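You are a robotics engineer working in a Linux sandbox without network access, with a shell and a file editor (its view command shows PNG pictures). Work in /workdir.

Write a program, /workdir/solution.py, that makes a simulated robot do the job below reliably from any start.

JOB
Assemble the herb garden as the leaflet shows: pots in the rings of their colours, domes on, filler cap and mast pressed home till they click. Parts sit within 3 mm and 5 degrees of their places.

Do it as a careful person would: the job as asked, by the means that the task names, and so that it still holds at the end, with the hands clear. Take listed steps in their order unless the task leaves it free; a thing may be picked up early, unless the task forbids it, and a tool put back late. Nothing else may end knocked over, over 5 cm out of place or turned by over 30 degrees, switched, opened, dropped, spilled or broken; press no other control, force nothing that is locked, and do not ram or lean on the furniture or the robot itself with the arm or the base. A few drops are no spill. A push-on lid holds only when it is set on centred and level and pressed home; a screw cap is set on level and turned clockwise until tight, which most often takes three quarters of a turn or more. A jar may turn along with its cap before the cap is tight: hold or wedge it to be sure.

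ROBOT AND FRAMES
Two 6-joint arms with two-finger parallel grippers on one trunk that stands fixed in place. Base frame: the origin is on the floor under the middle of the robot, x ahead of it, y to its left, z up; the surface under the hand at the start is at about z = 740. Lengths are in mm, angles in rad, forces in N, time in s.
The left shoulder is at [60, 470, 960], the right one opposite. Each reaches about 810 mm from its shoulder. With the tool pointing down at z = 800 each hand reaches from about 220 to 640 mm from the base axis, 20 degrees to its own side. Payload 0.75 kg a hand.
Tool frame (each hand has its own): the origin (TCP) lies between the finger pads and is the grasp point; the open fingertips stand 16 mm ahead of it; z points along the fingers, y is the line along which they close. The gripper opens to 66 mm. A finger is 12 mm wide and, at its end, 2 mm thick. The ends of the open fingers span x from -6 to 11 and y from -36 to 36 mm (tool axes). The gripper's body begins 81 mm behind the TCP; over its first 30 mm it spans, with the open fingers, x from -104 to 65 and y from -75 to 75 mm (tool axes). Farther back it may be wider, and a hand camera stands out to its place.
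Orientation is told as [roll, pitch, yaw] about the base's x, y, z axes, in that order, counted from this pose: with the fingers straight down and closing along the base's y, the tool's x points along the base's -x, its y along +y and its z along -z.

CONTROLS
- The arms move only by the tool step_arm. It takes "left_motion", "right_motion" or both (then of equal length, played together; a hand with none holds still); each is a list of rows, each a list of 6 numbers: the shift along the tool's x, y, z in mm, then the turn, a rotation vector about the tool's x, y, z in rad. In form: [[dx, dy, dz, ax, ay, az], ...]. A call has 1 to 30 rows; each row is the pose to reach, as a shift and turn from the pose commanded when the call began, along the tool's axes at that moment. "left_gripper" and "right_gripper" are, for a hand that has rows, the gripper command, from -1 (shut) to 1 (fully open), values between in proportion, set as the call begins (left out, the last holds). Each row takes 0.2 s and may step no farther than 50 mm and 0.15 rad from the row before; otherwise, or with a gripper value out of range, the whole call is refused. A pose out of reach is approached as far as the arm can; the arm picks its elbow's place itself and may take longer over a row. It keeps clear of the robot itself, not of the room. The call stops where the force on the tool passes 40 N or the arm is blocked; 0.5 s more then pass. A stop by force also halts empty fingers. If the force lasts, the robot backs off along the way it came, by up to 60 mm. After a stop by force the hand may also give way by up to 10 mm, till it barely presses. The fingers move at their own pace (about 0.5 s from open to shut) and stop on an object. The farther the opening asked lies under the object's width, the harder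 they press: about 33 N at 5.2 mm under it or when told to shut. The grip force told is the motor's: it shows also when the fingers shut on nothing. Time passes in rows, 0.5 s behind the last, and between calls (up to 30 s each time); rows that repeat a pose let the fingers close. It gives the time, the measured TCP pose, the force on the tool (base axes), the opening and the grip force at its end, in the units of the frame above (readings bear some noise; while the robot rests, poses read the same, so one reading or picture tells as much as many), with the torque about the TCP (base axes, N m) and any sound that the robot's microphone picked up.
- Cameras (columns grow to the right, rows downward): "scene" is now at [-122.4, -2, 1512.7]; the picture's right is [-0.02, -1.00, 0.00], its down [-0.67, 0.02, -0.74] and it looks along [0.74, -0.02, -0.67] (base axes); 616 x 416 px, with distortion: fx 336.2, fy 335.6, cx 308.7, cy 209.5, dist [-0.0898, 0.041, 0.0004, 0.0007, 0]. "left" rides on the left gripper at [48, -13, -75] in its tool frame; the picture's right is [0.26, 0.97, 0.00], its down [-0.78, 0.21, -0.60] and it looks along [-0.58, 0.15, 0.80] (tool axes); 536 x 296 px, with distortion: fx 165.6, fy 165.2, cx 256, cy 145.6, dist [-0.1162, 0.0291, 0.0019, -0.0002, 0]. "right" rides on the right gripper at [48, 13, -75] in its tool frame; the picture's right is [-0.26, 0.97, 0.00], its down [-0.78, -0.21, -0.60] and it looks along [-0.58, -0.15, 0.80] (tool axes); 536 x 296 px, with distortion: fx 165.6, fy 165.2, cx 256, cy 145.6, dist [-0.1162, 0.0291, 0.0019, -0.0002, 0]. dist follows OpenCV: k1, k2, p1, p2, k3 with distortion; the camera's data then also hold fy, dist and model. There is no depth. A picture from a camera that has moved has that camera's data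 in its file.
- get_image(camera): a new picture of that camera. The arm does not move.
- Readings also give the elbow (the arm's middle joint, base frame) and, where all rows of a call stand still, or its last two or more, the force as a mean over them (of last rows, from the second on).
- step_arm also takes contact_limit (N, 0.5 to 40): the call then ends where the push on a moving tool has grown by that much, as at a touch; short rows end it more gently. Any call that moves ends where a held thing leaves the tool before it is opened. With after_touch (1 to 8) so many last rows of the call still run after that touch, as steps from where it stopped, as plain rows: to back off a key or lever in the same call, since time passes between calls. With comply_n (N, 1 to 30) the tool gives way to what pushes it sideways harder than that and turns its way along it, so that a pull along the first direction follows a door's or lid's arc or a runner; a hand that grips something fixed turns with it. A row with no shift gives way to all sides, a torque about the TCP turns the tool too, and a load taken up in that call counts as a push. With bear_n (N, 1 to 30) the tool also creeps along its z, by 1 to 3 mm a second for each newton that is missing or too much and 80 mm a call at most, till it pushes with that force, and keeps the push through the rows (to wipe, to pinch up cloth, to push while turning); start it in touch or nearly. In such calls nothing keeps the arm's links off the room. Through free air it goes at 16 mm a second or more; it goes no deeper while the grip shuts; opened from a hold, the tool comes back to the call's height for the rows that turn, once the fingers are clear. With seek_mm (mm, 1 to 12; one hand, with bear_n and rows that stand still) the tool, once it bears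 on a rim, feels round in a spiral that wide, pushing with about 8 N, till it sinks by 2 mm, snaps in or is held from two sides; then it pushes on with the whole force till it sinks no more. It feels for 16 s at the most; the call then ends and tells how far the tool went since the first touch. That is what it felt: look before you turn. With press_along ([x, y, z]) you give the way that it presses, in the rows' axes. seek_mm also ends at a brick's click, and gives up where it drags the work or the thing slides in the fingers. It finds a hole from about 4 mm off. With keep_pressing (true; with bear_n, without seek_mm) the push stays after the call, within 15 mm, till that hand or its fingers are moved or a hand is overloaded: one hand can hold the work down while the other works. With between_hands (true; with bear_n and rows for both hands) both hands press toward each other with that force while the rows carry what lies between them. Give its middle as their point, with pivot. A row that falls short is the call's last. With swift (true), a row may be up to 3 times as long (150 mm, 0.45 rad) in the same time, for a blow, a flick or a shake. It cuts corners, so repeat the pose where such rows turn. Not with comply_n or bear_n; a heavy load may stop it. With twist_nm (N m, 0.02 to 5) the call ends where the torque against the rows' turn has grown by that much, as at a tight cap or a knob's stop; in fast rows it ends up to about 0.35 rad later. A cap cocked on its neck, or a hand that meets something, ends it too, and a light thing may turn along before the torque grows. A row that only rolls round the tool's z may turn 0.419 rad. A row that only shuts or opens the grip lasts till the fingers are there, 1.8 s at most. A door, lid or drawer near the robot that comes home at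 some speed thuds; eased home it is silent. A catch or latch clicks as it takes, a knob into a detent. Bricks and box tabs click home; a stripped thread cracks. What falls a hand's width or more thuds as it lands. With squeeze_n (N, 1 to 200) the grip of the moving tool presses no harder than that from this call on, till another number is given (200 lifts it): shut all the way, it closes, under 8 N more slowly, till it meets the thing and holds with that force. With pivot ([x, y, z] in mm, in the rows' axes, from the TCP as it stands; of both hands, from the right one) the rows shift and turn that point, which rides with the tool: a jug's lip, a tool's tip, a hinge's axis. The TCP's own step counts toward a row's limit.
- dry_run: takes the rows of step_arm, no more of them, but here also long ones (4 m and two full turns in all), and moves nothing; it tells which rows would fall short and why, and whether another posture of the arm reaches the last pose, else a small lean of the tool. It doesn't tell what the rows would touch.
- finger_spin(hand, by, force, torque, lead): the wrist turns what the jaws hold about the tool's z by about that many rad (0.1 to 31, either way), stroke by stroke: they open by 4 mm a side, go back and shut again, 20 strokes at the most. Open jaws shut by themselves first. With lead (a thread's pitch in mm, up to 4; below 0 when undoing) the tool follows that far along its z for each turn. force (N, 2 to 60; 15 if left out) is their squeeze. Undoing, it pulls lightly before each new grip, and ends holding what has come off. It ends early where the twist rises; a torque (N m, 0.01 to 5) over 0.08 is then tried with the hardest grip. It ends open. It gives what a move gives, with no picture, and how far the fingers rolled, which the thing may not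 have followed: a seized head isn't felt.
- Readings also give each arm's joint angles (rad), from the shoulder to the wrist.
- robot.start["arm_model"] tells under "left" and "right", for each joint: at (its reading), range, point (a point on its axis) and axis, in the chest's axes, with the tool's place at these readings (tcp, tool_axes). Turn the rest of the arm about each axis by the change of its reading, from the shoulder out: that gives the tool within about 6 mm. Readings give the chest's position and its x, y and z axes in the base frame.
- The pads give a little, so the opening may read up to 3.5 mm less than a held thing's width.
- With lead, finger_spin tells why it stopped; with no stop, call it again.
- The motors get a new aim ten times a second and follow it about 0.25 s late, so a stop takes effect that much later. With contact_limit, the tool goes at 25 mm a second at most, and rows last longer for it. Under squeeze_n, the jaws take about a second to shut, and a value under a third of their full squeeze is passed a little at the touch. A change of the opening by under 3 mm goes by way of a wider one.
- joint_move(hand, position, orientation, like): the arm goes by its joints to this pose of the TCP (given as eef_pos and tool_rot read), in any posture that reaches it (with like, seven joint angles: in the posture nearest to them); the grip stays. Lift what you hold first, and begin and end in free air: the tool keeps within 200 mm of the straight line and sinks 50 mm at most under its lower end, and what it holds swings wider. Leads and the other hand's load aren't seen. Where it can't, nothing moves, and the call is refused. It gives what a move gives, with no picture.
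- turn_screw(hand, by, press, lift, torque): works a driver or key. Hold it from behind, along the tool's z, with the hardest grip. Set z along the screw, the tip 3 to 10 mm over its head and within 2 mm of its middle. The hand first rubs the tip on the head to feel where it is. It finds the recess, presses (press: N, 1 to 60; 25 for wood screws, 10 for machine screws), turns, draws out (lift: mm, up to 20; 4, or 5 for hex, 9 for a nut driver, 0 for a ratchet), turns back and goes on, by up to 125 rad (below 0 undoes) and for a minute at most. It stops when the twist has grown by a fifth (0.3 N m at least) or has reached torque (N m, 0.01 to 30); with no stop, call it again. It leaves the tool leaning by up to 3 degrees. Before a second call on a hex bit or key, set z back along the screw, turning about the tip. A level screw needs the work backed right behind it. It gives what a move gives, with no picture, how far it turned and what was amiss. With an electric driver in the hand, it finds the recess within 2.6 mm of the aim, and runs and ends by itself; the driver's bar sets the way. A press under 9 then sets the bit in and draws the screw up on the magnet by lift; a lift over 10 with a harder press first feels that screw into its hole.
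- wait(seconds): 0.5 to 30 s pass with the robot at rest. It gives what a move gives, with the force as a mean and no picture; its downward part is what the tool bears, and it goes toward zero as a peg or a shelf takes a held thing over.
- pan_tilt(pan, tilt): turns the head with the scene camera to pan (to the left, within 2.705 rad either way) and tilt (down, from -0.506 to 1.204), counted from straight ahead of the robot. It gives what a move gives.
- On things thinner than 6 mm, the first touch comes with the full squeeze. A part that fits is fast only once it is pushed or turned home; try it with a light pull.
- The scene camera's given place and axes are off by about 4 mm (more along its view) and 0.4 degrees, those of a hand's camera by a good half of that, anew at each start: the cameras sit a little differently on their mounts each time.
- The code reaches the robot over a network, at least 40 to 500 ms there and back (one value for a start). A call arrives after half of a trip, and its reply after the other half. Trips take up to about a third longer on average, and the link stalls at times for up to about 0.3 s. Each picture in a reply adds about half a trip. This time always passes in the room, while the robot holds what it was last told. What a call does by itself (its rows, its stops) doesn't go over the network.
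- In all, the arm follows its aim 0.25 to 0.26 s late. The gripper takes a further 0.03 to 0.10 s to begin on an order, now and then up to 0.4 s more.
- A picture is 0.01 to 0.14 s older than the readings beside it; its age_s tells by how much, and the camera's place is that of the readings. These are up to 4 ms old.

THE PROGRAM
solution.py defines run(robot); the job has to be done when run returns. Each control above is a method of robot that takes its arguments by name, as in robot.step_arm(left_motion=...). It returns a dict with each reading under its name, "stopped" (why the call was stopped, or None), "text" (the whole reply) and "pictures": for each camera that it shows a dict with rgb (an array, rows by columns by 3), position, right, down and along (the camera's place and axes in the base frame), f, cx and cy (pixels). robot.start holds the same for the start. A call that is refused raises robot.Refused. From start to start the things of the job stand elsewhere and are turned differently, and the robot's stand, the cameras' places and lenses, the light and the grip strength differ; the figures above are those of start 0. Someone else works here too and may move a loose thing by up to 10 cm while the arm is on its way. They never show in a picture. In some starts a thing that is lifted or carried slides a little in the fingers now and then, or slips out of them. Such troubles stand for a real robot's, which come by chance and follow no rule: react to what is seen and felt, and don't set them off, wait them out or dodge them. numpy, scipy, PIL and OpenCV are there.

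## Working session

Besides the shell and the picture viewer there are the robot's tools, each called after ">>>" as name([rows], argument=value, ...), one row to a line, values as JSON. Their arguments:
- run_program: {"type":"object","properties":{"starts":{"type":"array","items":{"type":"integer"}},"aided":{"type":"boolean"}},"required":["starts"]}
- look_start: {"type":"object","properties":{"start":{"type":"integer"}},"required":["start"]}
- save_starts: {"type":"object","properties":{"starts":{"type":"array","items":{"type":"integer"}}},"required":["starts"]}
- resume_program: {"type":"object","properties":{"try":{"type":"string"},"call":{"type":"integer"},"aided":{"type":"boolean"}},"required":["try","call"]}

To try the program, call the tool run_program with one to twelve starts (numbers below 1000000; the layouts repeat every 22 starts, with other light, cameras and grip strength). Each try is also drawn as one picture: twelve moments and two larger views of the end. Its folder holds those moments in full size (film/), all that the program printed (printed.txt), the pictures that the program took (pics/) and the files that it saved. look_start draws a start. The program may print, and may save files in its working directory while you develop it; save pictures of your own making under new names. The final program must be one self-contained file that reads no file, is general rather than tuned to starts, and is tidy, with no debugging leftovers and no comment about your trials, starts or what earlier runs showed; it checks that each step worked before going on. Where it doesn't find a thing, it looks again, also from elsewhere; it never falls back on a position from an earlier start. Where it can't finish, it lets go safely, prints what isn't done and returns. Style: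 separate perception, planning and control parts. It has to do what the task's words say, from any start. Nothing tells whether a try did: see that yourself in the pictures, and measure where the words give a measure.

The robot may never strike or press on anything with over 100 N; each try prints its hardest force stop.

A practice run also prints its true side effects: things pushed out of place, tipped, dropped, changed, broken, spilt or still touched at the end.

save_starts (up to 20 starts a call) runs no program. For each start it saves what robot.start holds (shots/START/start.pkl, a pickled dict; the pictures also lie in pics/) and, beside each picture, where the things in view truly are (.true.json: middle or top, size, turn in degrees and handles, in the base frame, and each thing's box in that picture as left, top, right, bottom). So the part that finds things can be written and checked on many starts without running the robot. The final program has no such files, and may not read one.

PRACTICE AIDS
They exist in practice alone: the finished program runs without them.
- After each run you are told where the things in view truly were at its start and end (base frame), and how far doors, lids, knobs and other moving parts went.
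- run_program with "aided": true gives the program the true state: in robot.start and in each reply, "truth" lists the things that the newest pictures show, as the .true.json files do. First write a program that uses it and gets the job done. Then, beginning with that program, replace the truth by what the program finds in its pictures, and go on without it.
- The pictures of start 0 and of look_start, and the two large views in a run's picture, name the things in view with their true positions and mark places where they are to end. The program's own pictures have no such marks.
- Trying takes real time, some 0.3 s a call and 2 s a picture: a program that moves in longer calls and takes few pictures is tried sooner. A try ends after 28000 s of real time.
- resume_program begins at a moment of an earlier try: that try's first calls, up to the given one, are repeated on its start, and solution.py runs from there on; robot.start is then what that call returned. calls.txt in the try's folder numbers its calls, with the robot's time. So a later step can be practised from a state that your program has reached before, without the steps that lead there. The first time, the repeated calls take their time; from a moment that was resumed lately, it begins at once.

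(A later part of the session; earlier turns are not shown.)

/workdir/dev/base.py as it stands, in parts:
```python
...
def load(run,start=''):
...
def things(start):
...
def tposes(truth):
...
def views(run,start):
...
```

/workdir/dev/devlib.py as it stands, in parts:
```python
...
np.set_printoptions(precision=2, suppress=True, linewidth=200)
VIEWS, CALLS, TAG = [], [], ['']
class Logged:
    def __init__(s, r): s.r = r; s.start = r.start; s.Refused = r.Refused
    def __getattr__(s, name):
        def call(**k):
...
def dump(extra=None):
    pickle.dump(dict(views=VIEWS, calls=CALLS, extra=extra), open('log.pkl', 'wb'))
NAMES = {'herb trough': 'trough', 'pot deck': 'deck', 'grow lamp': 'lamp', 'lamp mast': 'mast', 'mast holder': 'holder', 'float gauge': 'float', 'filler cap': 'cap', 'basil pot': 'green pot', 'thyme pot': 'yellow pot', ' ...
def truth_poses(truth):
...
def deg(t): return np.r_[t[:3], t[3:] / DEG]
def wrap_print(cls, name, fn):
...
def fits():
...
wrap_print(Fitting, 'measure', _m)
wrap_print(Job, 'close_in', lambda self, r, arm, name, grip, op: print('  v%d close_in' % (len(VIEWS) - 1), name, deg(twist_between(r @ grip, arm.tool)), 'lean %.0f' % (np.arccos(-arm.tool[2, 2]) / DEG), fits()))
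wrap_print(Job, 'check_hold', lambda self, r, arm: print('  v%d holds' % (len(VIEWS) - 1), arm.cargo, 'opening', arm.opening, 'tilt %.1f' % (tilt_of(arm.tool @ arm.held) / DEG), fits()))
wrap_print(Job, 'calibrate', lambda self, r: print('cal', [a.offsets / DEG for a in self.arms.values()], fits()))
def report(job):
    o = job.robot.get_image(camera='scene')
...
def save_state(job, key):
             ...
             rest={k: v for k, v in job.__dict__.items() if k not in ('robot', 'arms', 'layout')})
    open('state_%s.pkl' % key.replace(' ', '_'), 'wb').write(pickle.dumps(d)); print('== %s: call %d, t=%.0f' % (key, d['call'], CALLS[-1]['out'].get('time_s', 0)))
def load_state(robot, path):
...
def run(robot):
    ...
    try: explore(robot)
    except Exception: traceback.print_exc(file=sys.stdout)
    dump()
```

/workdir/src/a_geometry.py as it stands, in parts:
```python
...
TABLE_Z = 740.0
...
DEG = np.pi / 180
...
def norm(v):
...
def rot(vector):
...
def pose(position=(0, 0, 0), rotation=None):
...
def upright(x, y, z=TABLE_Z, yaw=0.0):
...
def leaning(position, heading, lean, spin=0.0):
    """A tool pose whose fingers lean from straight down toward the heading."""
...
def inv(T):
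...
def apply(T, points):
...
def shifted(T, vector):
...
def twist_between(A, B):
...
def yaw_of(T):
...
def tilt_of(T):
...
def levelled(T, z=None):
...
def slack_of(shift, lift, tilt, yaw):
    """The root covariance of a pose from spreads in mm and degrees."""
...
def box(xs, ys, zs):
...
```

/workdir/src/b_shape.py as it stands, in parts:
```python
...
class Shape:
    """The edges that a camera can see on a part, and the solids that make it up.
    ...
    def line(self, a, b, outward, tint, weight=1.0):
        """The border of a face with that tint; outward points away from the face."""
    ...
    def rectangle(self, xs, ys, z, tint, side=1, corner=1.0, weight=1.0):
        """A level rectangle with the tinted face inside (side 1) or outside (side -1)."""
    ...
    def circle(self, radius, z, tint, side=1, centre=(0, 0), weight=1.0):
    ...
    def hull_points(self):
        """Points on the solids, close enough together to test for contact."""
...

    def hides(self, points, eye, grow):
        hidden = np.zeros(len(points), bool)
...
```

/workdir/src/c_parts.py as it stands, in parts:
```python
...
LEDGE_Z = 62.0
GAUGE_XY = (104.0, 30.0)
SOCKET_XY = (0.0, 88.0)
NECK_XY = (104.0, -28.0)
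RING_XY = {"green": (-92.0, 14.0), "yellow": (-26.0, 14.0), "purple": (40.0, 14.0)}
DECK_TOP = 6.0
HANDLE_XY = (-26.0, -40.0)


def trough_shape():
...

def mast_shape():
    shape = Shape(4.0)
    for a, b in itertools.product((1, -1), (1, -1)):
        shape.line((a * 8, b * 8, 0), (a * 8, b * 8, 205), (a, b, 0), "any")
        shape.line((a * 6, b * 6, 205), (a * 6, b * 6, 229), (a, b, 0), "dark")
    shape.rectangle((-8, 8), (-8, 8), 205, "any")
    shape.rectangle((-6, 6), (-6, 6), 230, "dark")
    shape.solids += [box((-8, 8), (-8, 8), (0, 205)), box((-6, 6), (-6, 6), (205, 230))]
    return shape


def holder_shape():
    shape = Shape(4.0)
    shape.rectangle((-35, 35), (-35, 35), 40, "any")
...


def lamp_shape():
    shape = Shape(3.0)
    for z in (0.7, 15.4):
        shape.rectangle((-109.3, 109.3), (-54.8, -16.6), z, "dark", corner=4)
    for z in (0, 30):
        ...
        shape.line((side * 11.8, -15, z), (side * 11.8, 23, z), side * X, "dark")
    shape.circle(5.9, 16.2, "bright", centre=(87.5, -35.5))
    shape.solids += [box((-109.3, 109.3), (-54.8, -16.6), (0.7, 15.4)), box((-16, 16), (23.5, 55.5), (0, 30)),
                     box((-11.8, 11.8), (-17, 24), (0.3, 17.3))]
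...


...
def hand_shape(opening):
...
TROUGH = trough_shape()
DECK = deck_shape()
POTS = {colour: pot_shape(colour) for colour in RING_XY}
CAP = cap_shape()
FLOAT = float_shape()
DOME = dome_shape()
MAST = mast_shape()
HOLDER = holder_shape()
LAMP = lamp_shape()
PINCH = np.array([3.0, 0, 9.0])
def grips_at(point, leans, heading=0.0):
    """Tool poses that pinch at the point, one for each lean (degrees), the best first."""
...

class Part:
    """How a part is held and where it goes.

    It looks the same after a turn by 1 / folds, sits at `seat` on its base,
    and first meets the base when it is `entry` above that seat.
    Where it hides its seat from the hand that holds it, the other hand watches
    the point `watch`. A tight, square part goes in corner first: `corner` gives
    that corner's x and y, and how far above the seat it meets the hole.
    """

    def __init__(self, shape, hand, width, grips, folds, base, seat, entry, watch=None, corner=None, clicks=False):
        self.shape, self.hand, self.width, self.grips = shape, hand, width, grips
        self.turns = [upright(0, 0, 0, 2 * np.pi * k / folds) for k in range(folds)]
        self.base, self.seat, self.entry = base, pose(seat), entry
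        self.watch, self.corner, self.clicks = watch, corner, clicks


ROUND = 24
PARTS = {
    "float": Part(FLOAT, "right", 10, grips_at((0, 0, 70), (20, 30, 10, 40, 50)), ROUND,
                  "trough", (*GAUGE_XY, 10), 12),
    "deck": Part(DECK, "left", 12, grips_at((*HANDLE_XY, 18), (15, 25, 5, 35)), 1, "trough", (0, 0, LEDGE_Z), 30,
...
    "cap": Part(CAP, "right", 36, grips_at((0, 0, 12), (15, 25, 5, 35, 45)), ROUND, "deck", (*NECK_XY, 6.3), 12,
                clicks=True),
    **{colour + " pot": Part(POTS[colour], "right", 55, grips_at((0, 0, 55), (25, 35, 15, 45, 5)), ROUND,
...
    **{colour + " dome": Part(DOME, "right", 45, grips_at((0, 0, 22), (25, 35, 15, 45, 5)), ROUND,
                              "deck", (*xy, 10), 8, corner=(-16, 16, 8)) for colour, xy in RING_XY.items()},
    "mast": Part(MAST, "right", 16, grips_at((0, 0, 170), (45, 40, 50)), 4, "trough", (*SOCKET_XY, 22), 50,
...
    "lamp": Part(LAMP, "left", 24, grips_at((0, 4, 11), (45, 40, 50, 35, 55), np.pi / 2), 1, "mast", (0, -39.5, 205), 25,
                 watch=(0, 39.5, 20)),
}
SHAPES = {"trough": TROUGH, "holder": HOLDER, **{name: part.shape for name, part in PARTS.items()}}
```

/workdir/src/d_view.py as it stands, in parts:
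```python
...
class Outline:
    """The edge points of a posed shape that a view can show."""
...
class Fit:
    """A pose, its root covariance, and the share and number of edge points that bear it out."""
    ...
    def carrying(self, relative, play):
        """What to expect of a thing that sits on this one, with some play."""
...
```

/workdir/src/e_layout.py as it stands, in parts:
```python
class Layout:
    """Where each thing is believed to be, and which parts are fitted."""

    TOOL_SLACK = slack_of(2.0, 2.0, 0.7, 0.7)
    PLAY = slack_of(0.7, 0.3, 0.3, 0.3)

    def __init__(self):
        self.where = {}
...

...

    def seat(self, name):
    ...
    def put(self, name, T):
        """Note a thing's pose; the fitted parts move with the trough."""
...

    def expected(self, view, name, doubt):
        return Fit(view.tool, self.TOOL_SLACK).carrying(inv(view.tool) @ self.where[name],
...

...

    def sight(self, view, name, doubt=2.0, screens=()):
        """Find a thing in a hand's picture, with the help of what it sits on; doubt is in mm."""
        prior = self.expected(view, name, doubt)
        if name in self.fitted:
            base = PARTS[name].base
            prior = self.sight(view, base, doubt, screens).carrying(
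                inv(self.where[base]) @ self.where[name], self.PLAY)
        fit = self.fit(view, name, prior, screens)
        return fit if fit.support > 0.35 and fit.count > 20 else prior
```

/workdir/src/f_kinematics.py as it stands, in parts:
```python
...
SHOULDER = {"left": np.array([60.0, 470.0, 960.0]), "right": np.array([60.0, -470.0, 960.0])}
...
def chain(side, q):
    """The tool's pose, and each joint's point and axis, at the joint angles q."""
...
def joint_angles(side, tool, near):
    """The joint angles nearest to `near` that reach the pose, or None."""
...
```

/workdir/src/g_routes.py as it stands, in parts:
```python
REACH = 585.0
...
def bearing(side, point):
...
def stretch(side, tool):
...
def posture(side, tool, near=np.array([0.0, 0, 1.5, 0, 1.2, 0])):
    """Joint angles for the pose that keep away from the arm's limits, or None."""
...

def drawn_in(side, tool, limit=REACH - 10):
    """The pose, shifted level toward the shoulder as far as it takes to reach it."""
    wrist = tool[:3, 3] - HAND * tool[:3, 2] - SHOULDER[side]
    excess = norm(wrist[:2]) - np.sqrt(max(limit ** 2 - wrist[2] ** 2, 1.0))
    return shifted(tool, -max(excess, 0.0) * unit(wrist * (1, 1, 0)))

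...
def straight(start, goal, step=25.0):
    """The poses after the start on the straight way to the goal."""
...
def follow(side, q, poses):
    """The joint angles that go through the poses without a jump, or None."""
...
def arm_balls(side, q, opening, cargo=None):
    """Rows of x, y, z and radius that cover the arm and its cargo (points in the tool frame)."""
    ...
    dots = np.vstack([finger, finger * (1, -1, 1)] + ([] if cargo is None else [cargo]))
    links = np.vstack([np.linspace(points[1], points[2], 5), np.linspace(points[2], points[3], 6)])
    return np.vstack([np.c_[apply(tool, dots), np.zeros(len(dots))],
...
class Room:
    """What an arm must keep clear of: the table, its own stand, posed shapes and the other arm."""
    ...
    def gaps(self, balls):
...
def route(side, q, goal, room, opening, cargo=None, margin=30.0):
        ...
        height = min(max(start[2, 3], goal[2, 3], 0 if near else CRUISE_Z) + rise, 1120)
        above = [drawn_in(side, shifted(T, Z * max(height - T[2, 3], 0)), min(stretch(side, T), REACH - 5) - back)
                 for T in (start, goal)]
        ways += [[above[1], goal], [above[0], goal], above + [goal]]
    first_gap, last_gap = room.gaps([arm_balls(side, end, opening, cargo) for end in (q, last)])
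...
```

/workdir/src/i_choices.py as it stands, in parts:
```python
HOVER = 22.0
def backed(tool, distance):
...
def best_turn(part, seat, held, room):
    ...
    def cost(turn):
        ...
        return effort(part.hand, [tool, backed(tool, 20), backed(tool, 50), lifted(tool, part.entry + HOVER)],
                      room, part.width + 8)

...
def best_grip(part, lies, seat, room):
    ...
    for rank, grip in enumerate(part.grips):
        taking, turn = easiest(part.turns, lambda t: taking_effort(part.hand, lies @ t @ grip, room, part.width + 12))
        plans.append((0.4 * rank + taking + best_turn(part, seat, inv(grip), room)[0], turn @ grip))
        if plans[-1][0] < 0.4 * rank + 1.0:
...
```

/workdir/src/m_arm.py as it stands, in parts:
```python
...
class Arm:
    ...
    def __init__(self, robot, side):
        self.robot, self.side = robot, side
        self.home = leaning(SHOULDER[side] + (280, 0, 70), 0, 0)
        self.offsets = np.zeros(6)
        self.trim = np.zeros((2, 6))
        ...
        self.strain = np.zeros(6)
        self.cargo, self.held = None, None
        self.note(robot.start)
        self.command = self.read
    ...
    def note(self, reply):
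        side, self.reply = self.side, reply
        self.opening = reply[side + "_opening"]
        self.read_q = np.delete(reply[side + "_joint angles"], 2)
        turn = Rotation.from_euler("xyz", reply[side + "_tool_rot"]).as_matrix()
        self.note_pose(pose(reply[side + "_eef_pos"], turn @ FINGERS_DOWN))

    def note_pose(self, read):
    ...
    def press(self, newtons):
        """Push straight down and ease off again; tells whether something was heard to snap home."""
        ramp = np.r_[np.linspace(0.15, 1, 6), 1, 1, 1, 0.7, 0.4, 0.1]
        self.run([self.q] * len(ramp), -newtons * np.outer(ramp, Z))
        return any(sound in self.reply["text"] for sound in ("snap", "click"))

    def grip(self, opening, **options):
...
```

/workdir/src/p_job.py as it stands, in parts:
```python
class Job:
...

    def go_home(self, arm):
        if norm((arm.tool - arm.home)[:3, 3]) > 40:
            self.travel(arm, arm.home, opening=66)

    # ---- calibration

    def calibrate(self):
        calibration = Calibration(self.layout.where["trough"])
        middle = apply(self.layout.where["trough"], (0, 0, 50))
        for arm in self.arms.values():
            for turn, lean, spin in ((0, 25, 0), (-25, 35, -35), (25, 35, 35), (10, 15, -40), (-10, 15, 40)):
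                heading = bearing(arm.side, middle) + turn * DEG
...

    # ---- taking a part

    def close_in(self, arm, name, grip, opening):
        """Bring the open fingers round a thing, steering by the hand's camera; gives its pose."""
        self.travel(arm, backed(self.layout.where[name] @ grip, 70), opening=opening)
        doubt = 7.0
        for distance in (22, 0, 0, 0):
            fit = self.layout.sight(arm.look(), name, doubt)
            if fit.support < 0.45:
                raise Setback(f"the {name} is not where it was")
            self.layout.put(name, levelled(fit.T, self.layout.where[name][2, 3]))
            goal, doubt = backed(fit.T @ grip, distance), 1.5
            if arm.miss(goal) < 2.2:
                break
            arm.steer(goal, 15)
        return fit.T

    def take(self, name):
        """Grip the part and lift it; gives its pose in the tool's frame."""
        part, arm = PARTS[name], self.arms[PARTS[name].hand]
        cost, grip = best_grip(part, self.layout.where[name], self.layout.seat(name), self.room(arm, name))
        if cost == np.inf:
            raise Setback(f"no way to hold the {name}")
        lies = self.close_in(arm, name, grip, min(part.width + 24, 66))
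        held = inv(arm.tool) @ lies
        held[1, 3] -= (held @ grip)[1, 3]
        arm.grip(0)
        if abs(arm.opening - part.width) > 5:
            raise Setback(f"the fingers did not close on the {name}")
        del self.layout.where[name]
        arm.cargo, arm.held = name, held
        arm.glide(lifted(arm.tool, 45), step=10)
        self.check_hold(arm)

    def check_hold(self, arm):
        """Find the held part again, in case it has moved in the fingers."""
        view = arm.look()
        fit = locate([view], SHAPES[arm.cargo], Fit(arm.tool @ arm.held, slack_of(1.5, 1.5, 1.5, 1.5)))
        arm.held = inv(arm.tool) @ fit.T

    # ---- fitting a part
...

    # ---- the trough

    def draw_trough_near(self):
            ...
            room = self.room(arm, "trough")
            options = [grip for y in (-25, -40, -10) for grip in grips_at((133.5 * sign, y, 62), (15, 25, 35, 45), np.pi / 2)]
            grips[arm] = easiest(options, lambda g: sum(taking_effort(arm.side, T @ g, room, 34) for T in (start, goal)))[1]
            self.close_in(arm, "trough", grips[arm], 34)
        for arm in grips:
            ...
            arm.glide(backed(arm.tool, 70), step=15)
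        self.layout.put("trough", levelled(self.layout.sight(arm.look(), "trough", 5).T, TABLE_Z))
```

View /workdir/m.png

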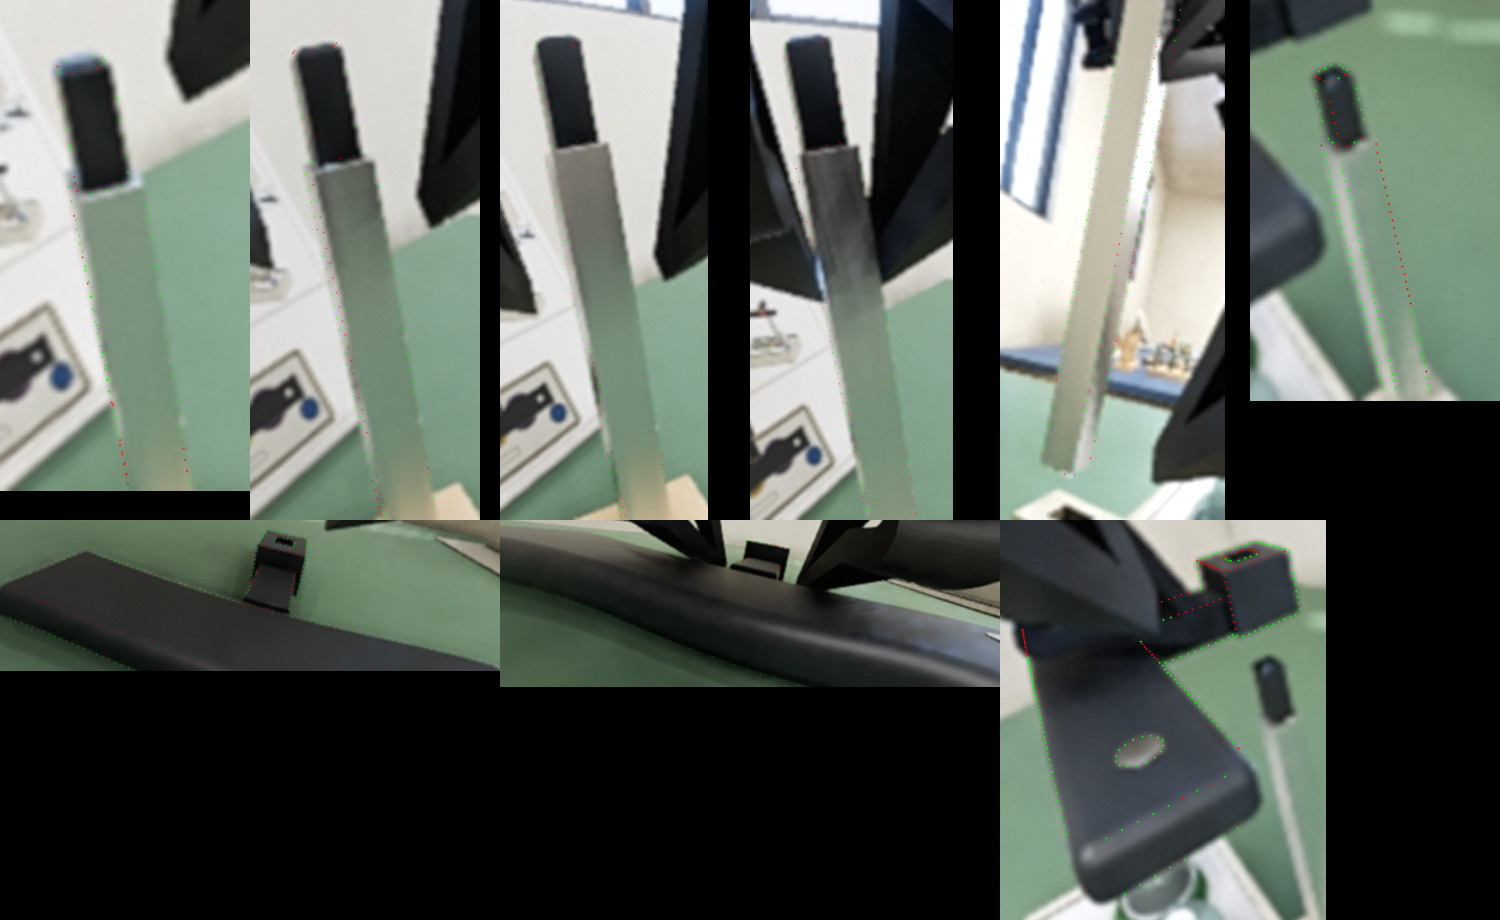

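```bash
cd /workdir && python - <<'E'
p='src/c_parts.py'; s=open(p).read()
i=s.index('def mast_shape'); j=s.index('def holder_shape')
s=s[:i]+'''def mast_shape():
    shape = Shape(4.0)
    for a, b in itertools.product((1, -1), (1, -1)):
        shape.line((a * 7.9, b * 7.9, 3), (a * 7.9, b * 7.9, 201), (a, b, 0), "any")
        shape.line((a * 5.8, b * 5.8, 204), (a * 5.8, b * 5.8, 227), (a, b, 0), "dark", weight=2)
    shape.rectangle((-7.9, 7.9), (-7.9, 7.9), 2.5, "any", weight=2)
    shape.rectangle((-7.9, 7.9), (-7.9, 7.9), SHOULDER_Z, "any")
    shape.rectangle((-5.2, 5.2), (-5.2, 5.2), 230, "dark", weight=2)
    shape.solids += [box((-7.9, 7.9), (-7.9, 7.9), (2.5, SHOULDER_Z)), box((-5.8, 5.8), (-5.8, 5.8), (0, 229.5))]
    return shape


'''+s[j:]
s=s.replace("HANDLE_XY = (-26.0, -40.0)\n","HANDLE_XY = (-26.0, -40.0)\nSHOULDER_Z = 202.5\n")
s=s.replace("(0, -39.5, 205), 25,","(0, -39.5, SHOULDER_Z), 28,")
s=s.replace("for z in (0.7, 15.4):\n        shape.rectangle((-109.3, 109.3), (-54.8, -16.6), z, \"dark\", corner=4)","for z in (1.2, 15.3):\n        shape.rectangle((-110, 110), (-54.8, -16.3), z, \"dark\", corner=5)")
s=s.replace("box((-109.3, 109.3), (-54.8, -16.6), (0.7, 15.4))","box((-110, 110), (-54.8, -16.3), (1.2, 15.3))").replace("shape.circle(5.9, 16.2, \"bright\", centre=(87.5, -35.5))","shape.circle(5.8, 16, \"bright\", centre=(88, -35.4))")
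s=s.replace("SHOULDER_Z","TENON_Z")
open(p,'w').write(s)
E
cd dev; cat > q10.py <<'E'
from base import *
for s in (2,8,14,15):
    lay=Layout(); lay.where=tposes(things(s))
    home={h:arm_balls(h,posture(h,leaning(SHOULDER[h]+(280,0,70),0,0)),66) for h in SHOULDER}
    room=Room(lay.things('lamp'),home['right']); print(s,lay.where['lamp'][:2,3],yaw_of(lay.where['lamp'])/DEG)
    for lean in (30,40,50,58):
        g=grips_at((0,4,11),(lean,),np.pi/2)[0]; out=[]; T0=lay.where['lamp']@g
        for T in (T0,lifted(T0,45),backed(T0,70)):
            q=joint_angles('left',T,np.array([0.0, 0, 1.5, 0, 1.2, 0])); out.append('%d %s %s'%(stretch('left',T), None if q is None else q[3:].round(2),None if q is None else room.gaps([arm_balls('left',q,36)]).round(1)))
        print('  ',lean,out)
d=pickle.load(open('/workdir/runs/013_start13/state_float.pkl','rb')); lay=Layout(); lay.__dict__.update(d['layout'])
V=views(13,13); v=V[16]; held=inv(v.tool)@v.e['fits'][-1][1]; del lay.where['float']
room=Room(lay.things(),home['left']); p=PARTS['float']; c,turn=best_turn(p,lay.seat('float'),held,room); held=held@inv(turn); print(c)
goal=lifted(lay.seat('float'),p.entry+HOVER)@inv(held); q=v.e['read_q']+d['arms']['right']['offsets']; cargo=apply(held,FLOAT.hull_points())
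print(q,posture('right',goal,q),room.gaps([arm_balls('right',x,8,cargo) for x in (q,posture('right',goal,q))]),goal[:3,3],v.tool[:3,3])
E
python q10.py
```

```text
2 [696. 271.] -59.00000000000001
   30 ['606 None None', '606 None None', '597 [-0.47  1.2   1.1 ] [21.]']
   40 ['591 None None', '589 [-0.69  1.03  1.28] [20.4]', '577 [-0.71  1.02  1.34] [28.]']
   50 ['580 [-1.    0.91  1.59] [1.8]', '576 [-0.96  0.94  1.54] [22.9]', '561 [-0.98  0.95  1.61] [28.]']
   58 ['575 None None', '569 [-1.18  0.94  1.74] [22.4]', '552 [-1.2   0.96  1.81] [28.]']
8 [681. 274.] -59.99999999999999
   30 ['590 [-0.5   1.03  1.15] [2.]', '589 [-0.48  1.1   1.11] [22.7]', '580 [-0.49  1.09  1.15] [28.]']
   40 ['574 [-0.76  0.89  1.41] [1.8]', '572 [-0.73  0.95  1.35] [27.5]', '560 [-0.74  0.95  1.4 ] [28.]']
   50 ['563 [-1.06  0.86  1.69] [1.8]', '559 [-1.01  0.89  1.62] [28.]', '544 [-1.03  0.91  1.68] [28.]']
   58 ['558 [-1.28  0.88  1.89] [2.]', '552 [-1.24  0.9   1.83] [27.6]', '535 [-1.25  0.93  1.89] [20.2]']
14 [737. 289.] -58.00000000000001
   30 ['638 None None', '638 None None', '628 None None']
   40 ['622 None None', '620 None None', '607 None None']
   50 ['610 None None', '606 None None', '590 [-0.89  1.02  1.42] [18.6]']
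   58 ['604 None None', '599 None None', '581 [-1.12  0.98  1.64] [20.]']
15 [758. 276.] -111.0
   30 ['627 None None', '627 None None', '610 None None']
   40 ['598 None None', '597 [ 0.12  0.7  -0.18] [15.6]', '573 [ 0.14  0.58 -0.21] [28.]']
   50 ['575 [ 0.35  0.27 -0.42] [1.8]', '571 [ 0.29  0.33 -0.36] [24.6]', '541 [ 0.43  0.24 -0.5 ] [28.]']
   58 ['562 [ 1.53  0.11 -1.6 ] [2.]', '556 [ 1.07  0.12 -1.13] [26.5]', '521 [-1.2  -0.12  1.12] [28.]']
0.657456998619302
[ 0.56  0.32  1.88 -0.07  0.62  0.17] [ 0.67  0.52  1.54  0.17  0.76 -0.48] [28.  8.] [ 463.31 -124.24  860.54] [ 453.28 -231.56  863.13]
```

```bash
cd /workdir/dev; cat > q10.py <<'E'
from base import *
home={h:arm_balls(h,posture(h,leaning(SHOULDER[h]+(280,0,70),0,0)),66) for h in SHOULDER}
d=pickle.load(open('/workdir/runs/013_start13/state_float.pkl','rb')); lay=Layout(); lay.__dict__.update(d['layout'])
V=views(13,13); v=V[16]; held=inv(v.tool)@v.e['fits'][-1][1]; del lay.where['float']
room=Room(lay.things(),home['left']); p=PARTS['float']; c,turn=best_turn(p,lay.seat('float'),held,room); held=held@inv(turn); print(c)
goal=lifted(lay.seat('float'),p.entry+HOVER)@inv(held); q=v.e['read_q']+d['arms']['right']['offsets']; cargo=apply(held,FLOAT.hull_points())
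r=route('right',q,goal,room,8,cargo); print(r is None)
for rise in (0,40,80,130):
    h=865+rise; way=[shifted(T,Z*(h-T[2,3])) for T in (v.tool,goal)]+[goal]
    poses=[T for a,b in zip([v.tool]+way,way) for T in straight(a,b)]; path=follow('right',q,poses)
    print(rise, None if path is None else room.gaps([arm_balls('right',x,8,cargo) for x in path]).round())
E
python q10.py
```

```text
0.657456998619302
False
0 [28. 28. 15. -2. -6. -6.  8.  8.]
40 [28. 28. 28. 16. 16. 16. 16. 16.  8.  8.]
80 [28. 28. 28. 28. 28. 28. 28. 28. 28. 28. 28. 14.  8.  8.]
130 [28. 28. 28. 28. 28. 28. 28. 28. 28. 28. 28. 28. 28. 28. 28. 17.  8.  8.]
```

```bash
cd /workdir/dev; sed -e 's/^from base import \*/from base import *\nsrc=open("\/workdir\/runs\/013_start13\/solution.py").read(); exec(src[:src.index("class Setback")]); import base; base.__dict__.update({k:v for k,v in globals().items() if k!="base"})/' q10.py > q11.py; cat >> q11.py <<'E'
print(q,posture('right',goal,q),room.gaps([arm_balls('right',x,8,cargo) for x in (q,posture('right',goal,q))]))
E
python q11.py
```

```text
0.5514260423452972
True
0 [28. 28. 15. -2. -3. -2. 14. 14.]
40 [28. 28. 28. 16. 16. 16. 16. 16. 14. 14.]
80 [28. 28. 28. 28. 28. 28. 28. 28. 28. 28. 28. 14. 14. 14.]
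130 [28. 28. 28. 28. 28. 28. 28. 28. 28. 28. 28. 28. 28. 28. 28. 17. 14. 14.]
[ 0.56  0.32  1.88 -0.07  0.62  0.17] [ 0.67  0.52  1.54  0.17  0.76 -0.48] [28. 14.]
```

```bash
cd /workdir && python - <<'E'
p='src/g_routes.py'; s=open(p).read()
s=s.replace('''        above = [drawn_in(side, shifted(T, Z * max(height - T[2, 3], 0)), min(stretch(side, T), REACH - 5) - back)
                 for T in (start, goal)]
''','''        above = [drawn_in(side, shifted(T, Z * max(height - T[2, 3], 0)), REACH - 3, back) for T in (start, goal)]
''')
s=s.replace('''def drawn_in(side, tool, limit=REACH - 10):
    """The pose, shifted level toward the shoulder as far as it takes to reach it."""''','''def drawn_in(side, tool, limit=REACH - 10, least=0.0):
    """The pose, shifted level toward the shoulder as far as it takes to reach it."""''').replace("-max(excess, 0.0) * unit","-max(excess, least) * unit")
s=s.replace("np.linspace(points[1], points[2], 5)","np.linspace(points[1], points[2], 5)[1:]")
open(p,'w').write(s)

p='src/b_shape.py'; s=open(p).read()
s=s.replace('''    def hides(self''','''    def width_at(self, point, direction):
        """How thick the shape is along a line through the point."""
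        steps = np.arange(-40, 40, 0.5)
        line = point + np.outer(steps, direction)
        return 0.5 * np.any([solid.distance(line) < 0 for solid in self.solids], axis=0).sum()

    def hides(self''')
open(p,'w').write(s)

p='src/c_parts.py'; s=open(p).read()
i=s.index('class Part:')
s=s[:i]+'''class Part:
    """How a part is held and where it goes.

    It looks the same after a turn by 1 / folds, sits at `seat` on its base,
    and first meets the base when it is `entry` above that seat.
    Where it hides its seat from the hand that holds it, the other hand watches the point `watch`.
    A tight part without a lead-in goes in corner first: `corner` gives that corner's
    x and y, and how far above the seat it meets the hole.
    """

    def __init__(self, shape, hand, grips, folds, base, seat, entry, watch=None, corner=None, clicks=False):
        self.shape, self.hand, self.grips = shape, hand, grips
        self.turns = [upright(0, 0, 0, 2 * np.pi * k / folds) for k in range(folds)]
        self.base, self.seat, self.entry = base, pose(seat), entry
        self.watch, self.corner, self.clicks = watch, corner, clicks


def grip_width(shape, grip):
    return shape.width_at(apply(grip, PINCH), grip[:3, 1])


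ROUND = 24
PARTS = {
    "float": Part(FLOAT, "right", grips_at((0, 0, 70), (20, 30, 10, 40, 50)), ROUND, "trough", (*GAUGE_XY, 10), 12),
    "deck": Part(DECK, "left", grips_at((*HANDLE_XY, 18), (15, 25, 5, 35)), 1, "trough", (0, 0, LEDGE_Z), 30,
                 watch=(80, 10, 15), corner=(132, 62, 10)),
    "cap": Part(CAP, "right", grips_at((0, 0, 12), (15, 25, 5, 35, 45)), ROUND, "deck", (*NECK_XY, 6.3), 12,
                clicks=True),
    **{colour + " pot": Part(POTS[colour], "right", grips_at((0, 0, 55), (25, 35, 15, 45, 5)), ROUND,
                             "deck", (*xy, -40), 46) for colour, xy in RING_XY.items()},
    **{colour + " dome": Part(DOME, "right", grips_at((0, 0, 22), (25, 35, 15, 45, 5)), ROUND,
                              "deck", (*xy, 10), 8, corner=(-16, 16, 8)) for colour, xy in RING_XY.items()},
    "mast": Part(MAST, "right", grips_at((0, 0, 170), (45, 40, 50, 58)), 4, "trough", (*SOCKET_XY, 22), 50,
                 watch=(0, 0, 58), clicks=True),
    "lamp": Part(LAMP, "left", grips_at((0, 4, 11), (45, 40, 50, 35, 55), np.pi / 2)
                 + grips_at((-25, -35.5, 10), (35, 42, 25)), 1, "mast", (0, -39.5, TENON_Z), 28, watch=(0, 39.5, 15)),
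}
SHAPES = {"trough": TROUGH, "holder": HOLDER, **{name: part.shape for name, part in PARTS.items()}}
'''
open(p,'w').write(s)

p='src/i_choices.py'; s=open(p).read()
s=s.replace("room, part.width + 8)","room, grip_width(part.shape, inv(held)) + 8)")
s=s.replace('''        taking, turn = easiest(part.turns, lambda t: taking_effort(part.hand, lies @ t @ grip, room, part.width + 12))
''','''        opening = grip_width(part.shape, grip) + 12
        taking, turn = easiest(part.turns, lambda t: taking_effort(part.hand, lies @ t @ grip, room, opening))
''')
open(p,'w').write(s)

p='src/e_layout.py'; s=open(p).read()
i=s.index('    def sight(')
s=s[:i]+'''    def sight(self, view, name, doubt=2.0, screens=()):
        """Find a thing in a hand's picture, with the help of what it sits on; doubt is in mm.

        Gives None where the picture should show the thing plainly and does not.
        """
        prior = self.expected(view, name, doubt)
        if name in self.fitted:
            base = self.sight(view, PARTS[name].base, doubt, screens)
            if base is None:
                return None
            prior = base.carrying(PARTS[name].seat, self.PLAY)
        fit = self.fit(view, name, prior, screens)
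        if fit.support > 0.45 and fit.count > 20:
            return fit
        return prior if len(Outline(view, SHAPES[name], prior.T)) < 70 else None

    def track(self, view, name, prior, screens=()):
        """Find a loose or held part near where it should be, farther off if it has slid or tipped."""
        fit = self.fit(view, name, prior, screens)
        if fit.support < 0.8:
            wide = self.fit(view, name, Fit(prior.T, self.ASKEW), screens)
            if wide.support > fit.support + 0.08:
                fit = self.fit(view, name, Fit(wide.T, self.ASKEW), screens)
        return fit if fit.support > 0.35 and fit.count > 15 else None
'''
s=s.replace("    PLAY = slack_of(0.7, 0.3, 0.3, 0.3)\n","    PLAY = slack_of(0.7, 0.3, 0.3, 0.3)\n    ASKEW = slack_of(4.0, 4.0, 6.0, 4.0)\n")
open(p,'w').write(s)

p='src/m_arm.py'; s=open(p).read()
s=s.replace('''        self.home = leaning(SHOULDER[side] + (280, 0, 70), 0, 0)
''','''        self.home = leaning(SHOULDER[side] + (280, 0, 70), 0, 0)
''')
s=s.replace('''        return any(sound in self.reply["text"] for sound in ("snap", "click"))
''','')
s=s.replace('"""Push straight down and ease off again; tells whether something was heard to snap home."""','"""Push straight down and ease off again."""')
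s=s.replace('''        self.opening = reply[side + "_opening"]
''','''        self.opening = reply[side + "_opening"]
        for line in reply.get("text", "").splitlines():
            if line.startswith("heard") and ("snap" in line or "click" in line or "pop" in line):
                self.clicked = "pop" not in line
''').replace("        self.cargo, self.held = None, None\n","        self.cargo, self.held, self.clicked = None, None, False\n")
open(p,'w').write(s)
E
cat > src/n_fitting.py <<'E'


class Fitting:
    """Sets a held part on its seat, steering by the camera of this hand or of the other one."""

    UNSURE = slack_of(2.5, 2.0, 1.5, 1.5)
    DRIFT = slack_of(0.7, 0.7, 0.4, 0.4)

    def __init__(self, layout, arm, eye):
        self.layout, self.arm, self.eye = layout, arm, eye
        self.name, self.part = arm.cargo, PARTS[arm.cargo]
        self.seat = layout.seat(self.name)
        self.slack = self.UNSURE

    def offset(self):
        """The part's pose, counted from its seat."""
        return inv(self.seat) @ self.arm.tool @ self.arm.held

    def height(self):
        return self.offset()[2, 3]

    def stray(self):
        return norm(self.offset()[:2, 3])

    def tool_for(self, offset):
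        return self.seat @ offset @ inv(self.arm.held)

    def measure(self):
        arm, part = self.arm, self.part
        view = self.eye.look()
        hand = [] if self.eye is arm else [(hand_shape(arm.opening), arm.tool)]
        base = self.layout.sight(view, part.base, 3.0, hand + [(part.shape, arm.tool @ arm.held)])
        if base is None:
            raise Setback(f"the {part.base} is not where it was")
        seat = base.T @ part.seat
        expected = arm.tool @ arm.held if self.eye is arm else seat @ self.offset()
        fit = self.layout.track(view, self.name, Fit(expected, self.slack), hand)
        if fit is None:
            raise Setback(f"the {self.name} is not seen in the hand")
        self.seat, arm.held = seat, inv(arm.tool) @ fit.T
        self.slack = fit.carrying(np.eye(4), self.DRIFT).slack

    def line_up(self):
        """Come down in steps until the part hangs straight over its seat."""
        for clear in (10, 4, 4, 4, 4, 4):
            self.arm.steer(self.tool_for(pose(Z * (self.part.entry + clear))), 8)
            self.measure()
            if self.height() < self.part.entry + 8 and self.stray() < 1.4:
                return
        if self.stray() > 3:
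            raise Setback(f"the {self.name} does not line up with its seat")

    def tuck_in(self):
        """Dip one corner into the hole, push it against the walls, and level the part there."""
        x, y, lip = self.part.corner
        rise = min(10.0, abs(y) / 5)
        depth = 2 + 0.4 * rise

        def tipped(height, outward, share):
            corner = np.array([x + outward * np.sign(x), y + outward * np.sign(y), lip + height])
            return self.tool_for(pose(corner, rot(share * rise / 2 * np.array([-1 / y, 1 / x, 0]))) @ pose((-x, -y, 0)))

        self.arm.glide(tipped(3, -2.2, 1), tipped(-depth, -2.2, 1), tipped(-depth, 3.5, 1),
                       tipped(-depth - 3, 3.5, 0), tipped(-lip, 0, 0), step=2.5)

    def insert(self):
        """Lower the part into its seat; tells whether it went in."""
        if self.part.corner:
            self.tuck_in()
        else:
            self.arm.glide(self.tool_for(np.eye(4)), step=5)
        self.slack = self.UNSURE
        self.measure()
        lip = self.part.corner[2] if self.part.corner else self.part.entry
        return self.height() < (lip - 5 if self.part.clicks else 4)

    def centre(self):
        """Even out the play that the part has in its seat."""
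        for _ in range(3):
            if self.stray() < 1.1 and self.height() < 2.5:
                break
            self.arm.glide(self.tool_for(pose(Z * 0.5)))
            self.measure()

    def press_home(self):
        for newtons in (10, 16, 22, 28):
            if self.arm.clicked:
                break
            self.arm.press(newtons)
            self.measure()
        if not self.arm.clicked:
            raise Setback(f"the {self.name} does not click")

    def seat_part(self):
        self.arm.clicked = False
        for _ in range(4):
            self.line_up()
            if self.insert():
                return self.press_home() if self.part.clicks else self.centre()
            self.arm.glide(lifted(self.arm.tool, max(self.part.entry + 6 - self.height(), 4)), step=5)
        raise Setback(f"the {self.name} does not go in")
E
python - <<'E'
p='/workdir/src/p_job.py'; s=open(p).read()
i=s.index('    def go_home'); j=s.index('    # ---- calibration')
s=s[:i]+'''    def go_home(self, arm):
        """Clear the scene camera's view; a held part stays upright."""
        if norm((arm.tool - arm.home)[:3, 3]) < 40:
            return
        if arm.cargo:
            turn = rot(-Z * bearing(arm.side, arm.tool[:3, 3]))
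            self.travel(arm, pose(arm.home[:3, 3] + (90, 0, -40), turn @ arm.tool[:3, :3]))
        else:
            self.travel(arm, arm.home, opening=66)

'''+s[j:]
i=s.index('    # ---- taking a part'); j=s.index('    # ---- the trough')
s=s[:i]+'''    # ---- taking a part

    def close_in(self, arm, name, grip):
        """Bring the open fingers round a thing, steering by the hand's camera; gives its pose."""
        opening = min(grip_width(SHAPES[name], grip) + 24, 66)
        self.travel(arm, backed(self.layout.where[name] @ grip, 70), opening=opening)
        doubt = 7.0
        for distance in (22, 0, 0, 0, 0):
            fit = self.layout.sight(arm.look(), name, doubt)
            if fit is None or not fit.count:
                raise Setback(f"the {name} is not where it was")
            self.layout.correct(name, fit.T)
            goal, doubt = backed(fit.T @ grip, distance), 1.5
            if arm.miss(goal) < 2.2:
                break
            arm.steer(goal, 15)
        return fit.T

    def take(self, name):
        """Grip the part and lift it."""
        part, arm = PARTS[name], self.arms[PARTS[name].hand]
        cost, grip = best_grip(part, self.layout.where[name], self.layout.seat(name), self.room(arm, name))
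        if cost == np.inf:
            raise Setback(f"no way to hold the {name}")
        held = inv(arm.tool) @ (lies := self.close_in(arm, name, grip))
        held = inv(arm.tool) @ lies
        held[1, 3] -= (held @ grip @ pose(PINCH))[1, 3]
        arm.grip(0)
        if abs(arm.opening + 1.5 - grip_width(part.shape, grip)) > 4:
            raise Setback(f"the fingers did not close on the {name}")
        del self.layout.where[name]
        arm.cargo, arm.held = name, held
        arm.glide(lifted(arm.tool, 45), step=10)
        self.check_hold(arm)

    def check_hold(self, arm):
        """Find the held part again, in case it has moved in the fingers."""
        fit = self.layout.track(arm.look(), arm.cargo, Fit(arm.tool @ arm.held, slack_of(1.5, 1.5, 1.5, 1.5)))
        if fit is None:
            raise Setback(f"the {arm.cargo} is not seen in the hand")
        arm.held = inv(arm.tool) @ fit.T

    # ---- fitting a part

    def carry_over(self, arm):
        """Bring the held part above its seat, and a camera to where it sees both."""
        name, part = arm.cargo, PARTS[arm.cargo]
        seat = self.layout.seat(name)
        arm.held = arm.held @ inv(best_turn(part, seat, arm.held, self.room(arm))[1])
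        self.travel(arm, lifted(seat, part.entry + HOVER) @ inv(arm.held))
        eye = self.other(arm) if part.watch else arm
        fitting = Fitting(self.layout, arm, eye)
        if part.watch:
            self.check_hold(arm)
            for turn, lean in ((25, 25), (-25, 35)):
                target = apply(seat, part.watch)
                self.travel(eye, best_viewpoint(eye.side, target, 160, turn * DEG, lean * DEG, self.room(eye)))
                fitting.measure()
        else:
            fitting.measure()
        return fitting

    def let_go(self, arm):
        name = arm.cargo
        self.layout.where[name] = arm.tool @ arm.held
        arm.cargo = None
        arm.grip(arm.opening + 12)
        arm.glide(backed(arm.tool, 45), step=12)

    def check_seated(self, name, eye):
        part, view = PARTS[name], eye.look()
        self.layout.where[name] = self.layout.seat(name)
        hand = [(hand_shape(arm.opening), arm.tool) for arm in self.arms.values() if arm is not eye]
        base = self.layout.sight(view, part.base, 3.0, hand)
        fit = base and self.layout.track(view, name, base.carrying(part.seat, slack_of(1.5, 1.5, 1.5, 1.5)), hand)
        if fit is None:
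            raise Setback(f"the {name} is not seen on its seat")
        self.last = offset = inv(base.T @ part.seat) @ fit.T
        if norm(offset[:3, 3]) > 3.5 or tilt_of(offset) > 4 * DEG:
            self.layout.where[name] = self.layout.seat(name) @ offset
            raise Setback(f"the {name} sits askew")
        self.layout.fitted.append(name)

    def fit_part(self, name):
        arm = self.arms[PARTS[name].hand]
        if arm.cargo is None:
            self.take(name)
        fitting = self.carry_over(arm)
        fitting.seat_part()
        self.let_go(arm)
        self.check_seated(name, fitting.eye)

    def recover(self):
        """After a setback: take the hands out of the way, with what they still hold."""
        for arm in self.arms.values():
            arm.grip_still()
            if arm.cargo and arm.opening < grip_width(SHAPES[arm.cargo], inv(arm.held)) / 2:
                arm.cargo = None
            if norm((arm.tool - arm.home)[:3, 3]) > 40:
                if arm.cargo:
                    arm.glide(drawn_in(arm.side, lifted(arm.tool, PARTS[arm.cargo].entry + 10)), step=8)
                else:
                    arm.grip(arm.opening + 12)
                    arm.glide(backed(arm.tool, 45), step=12)
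        for arm in self.arms.values():
            self.go_home(arm)

'''+s[j:]
s=s.replace('''        held = inv(arm.tool) @ (lies := self.close_in(arm, name, grip))
''','''        lies = self.close_in(arm, name, grip)
''').replace("            arm.grip_still()\n","")
s=s.replace('self.close_in(arm, "trough", grips[arm], 34)','self.close_in(arm, "trough", grips[arm])')
s=s.replace('''        self.layout.put("trough", levelled(self.layout.sight(arm.look(), "trough", 5).T, TABLE_Z))''','''        fit = self.layout.sight(arm.look(), "trough", 5)
        if fit is None:
            raise Setback("the trough did not follow the hands")
        self.layout.correct("trough", fit.T)''')
s=s.replace("(133.5 * sign, y, 62)","(133.5 * sign, y, 61)")
open(p,'w').write(s)
p='/workdir/src/e_layout.py'; s=open(p).read()
s=s.replace('''    def expected(self''','''    def correct(self, name, T):
        """Take over a sighting's place and heading; the thing rests as it did."""
        old = self.where[name]
        turn = rot(Z * twist_between(old, T)[5])
        self.put(name, pose((*T[:2, 3], old[2, 3]), turn @ old[:3, :3]))

    def expected(self''')
open(p,'w').write(s)

p='/workdir/dev/devlib.py'; s=open(p).read()
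s=s.replace("VIEWS, CALLS, TAG = [], [], ['']","""VIEWS, CALLS, TAG = [], [], ['']
say = print
LOG = []
def print(*a, **k): LOG.append(' '.join(' '.join(str(x) for x in a).split()))""")
s=s.replace("""    pickle.dump(dict(views=VIEWS""","""    open('log.txt', 'w').write('\\n'.join(LOG) + '\\n')
    pickle.dump(dict(views=VIEWS""")
s=s.replace("except Exception: traceback.print_exc(file=sys.stdout)","except Exception: print(traceback.format_exc()); say('CRASH', traceback.format_exc()[-200:])")
s=s.replace("lambda self, r, arm, name, grip, op:","lambda self, r, arm, name, grip:")
s=s.replace("def report(job):","wrap_print(Job, 'check_seated', lambda self, r, name, eye: print('  v%d seated' % (len(VIEWS) - 1), deg(twist_between(np.eye(4), self.last)), fits()))\ndef report(job):")
s=s.replace("CALLS[-1]['out'].get('time_s', 0)","max(c['out'].get('time_s', 0) for c in CALLS[-3:])")
open(p,'w').write(s)
E
cat > dev/e7.py <<'E'
RESUME = None
STEPS = ['float', 'drag', 'deck', 'cap', 'green pot', 'yellow pot', 'purple pot', 'green dome', 'yellow dome', 'purple dome', 'mast', 'lamp']
def truth_survey(job):
    truth = job.robot.get_image(camera='scene')['truth']; L = job.layout; held = [a.cargo for a in job.arms.values()]
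    for t in truth:
        if t['tilt'] > 10: say('tilted', t['name'], t['centre'], t['tilt'])
    for n, T in truth_poses(truth).items():
        if n not in L.fitted and n not in held and not (n.endswith('dome') and (n in L.where or L.fitted)) and T[2, 3] < 750:
            if n != 'trough' or n not in L.where or norm(T - L.where[n]) > 12: L.put(n, T)
    domes = [upright(*t['centre'][:2]) for t in truth if t['name'] == 'seedling dome' and t['foot_top_z'][0] < 745]
    for n in [c + ' dome' for c in RING_XY]:
        others = [T for m, T in L.where.items() if m.endswith('dome') and m != n]
        free = [T for T in domes if all(norm(T[:3, 3] - o[:3, 3]) > 20 for o in others)]
        if n not in L.fitted and n not in held and free: L.put(n, min(free, key=lambda T: norm(T - L.where.get(n, T))))
def bear_press(self, newtons):
    r = self.robot.step_arm(**{self.side + '_motion': [[0.0] * 6] * 12}, bear_n=newtons, comply_n=3, press_along=(self.command[:3, :3].T @ -Z).tolist())
    self.note(r); print('   bear', newtons, r[self.side + '_contact_force']); self.command = self.read
def own_press(self, newtons):
    q = self.q; ramp = np.r_[np.linspace(0.15, 1, 6), 1, 1, 1]
    self.run([q] * len(ramp), -newtons * np.outer(ramp, Z)); print('   press', newtons, self.reply[self.side + '_contact_force'], deg(twist_between(chain(self.side, q)[0], self.tool)))
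    self.run([self.q] * 3, -newtons * np.outer([0.6, 0.3, 0], Z))
Arm.press = own_press
def explore(robot):
    if RESUME:
        job = load_state(robot, '/workdir/runs/%s/state_%s.pkl' % (RESUME[0], RESUME[1].replace(' ', '_'))); steps = STEPS[STEPS.index(RESUME[1]):]
    else:
        job = Job(robot); steps = STEPS
        for a in job.arms.values(): a.park()
        robot.pan_tilt(pan=0.0, tilt=0.8)
        for k in range(3):
            truth_survey(job); TAG[0] = 'cal'; T0 = job.layout.where['trough']; job.calibrate(); truth_survey(job)
            if norm(job.layout.where['trough'] - T0) < 15: break
            say('trough moved')
    for name in steps:
        for attempt in range(3):
            TAG[0] = name; truth_survey(job); save_state(job, name)
            try:
                if name == 'drag': job.draw_trough_near(); print(job.layout.where['trough'][:2, 3], yaw_of(job.layout.where['trough']) / DEG)
                else: job.fit_part(name)
                print(fits())
                for a in job.arms.values(): job.go_home(a)
                print(report(job).get(name)); break
            except Setback as e:
                print('SETBACK', e, fits()); say(name, ':', str(e)[:150]); job.recover()
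        else: return
    print(report(job))
E
dev/build.sh devlib.py e7.py; cd dev; python plan1.py 2 8 14 15; cat > /workdir/dev/lg.sh <<'E'
#!/bin/bash
# lg.sh run start [from-pattern] [lines]
f=/workdir/runs/$(printf %03d $1)_start$2/log.txt
if [ -n "$3" ]; then grep -A${4:-15} -- "$3" $f | cut -c1-210; else cut -c1-210 $f; fi
E
chmod +x lg.sh
```

```text
1684 solution.py
2 ffl 1.1/20 [360 -10 -102 r549 1.4s] dde 3.7/5 cca 5.8/5 gpo inf/25 ypo 7.8/15 ppo 6.8/5 gdo 4.7/25 ydo 3.0/25 pdo 3.2/15 mma 1.7/40 lla 10.3/35 18s
8 ffl 1.7/20 [360 0 -96 r548 1.4s] dde 4.2/5 cca 5.7/5 gpo inf/25 ypo 7.6/15 ppo 6.9/5 gdo 5.5/35 ydo 3.0/25 pdo 3.2/15 mma 1.7/40 lla 10.0/25 16s
14 ffl 1.1/20 [360 0 -102 r547 1.4s] dde 3.9/5 cca 5.7/5 gpo inf/25 ypo 7.6/15 ppo 6.8/5 gdo 5.6/35 ydo 3.4/25 pdo 3.2/15 mma 1.6/40 lla inf/45 17s
15 ffl 1.7/20 [360 10 -90 r549 1.4s] dde 3.6/5 cca 5.6/5 gpo inf/25 ypo 7.9/15 ppo 6.8/5 gdo 5.5/35 ydo 3.0/25 pdo 3.1/25 mma 1.9/45 lla inf/45 16s
```

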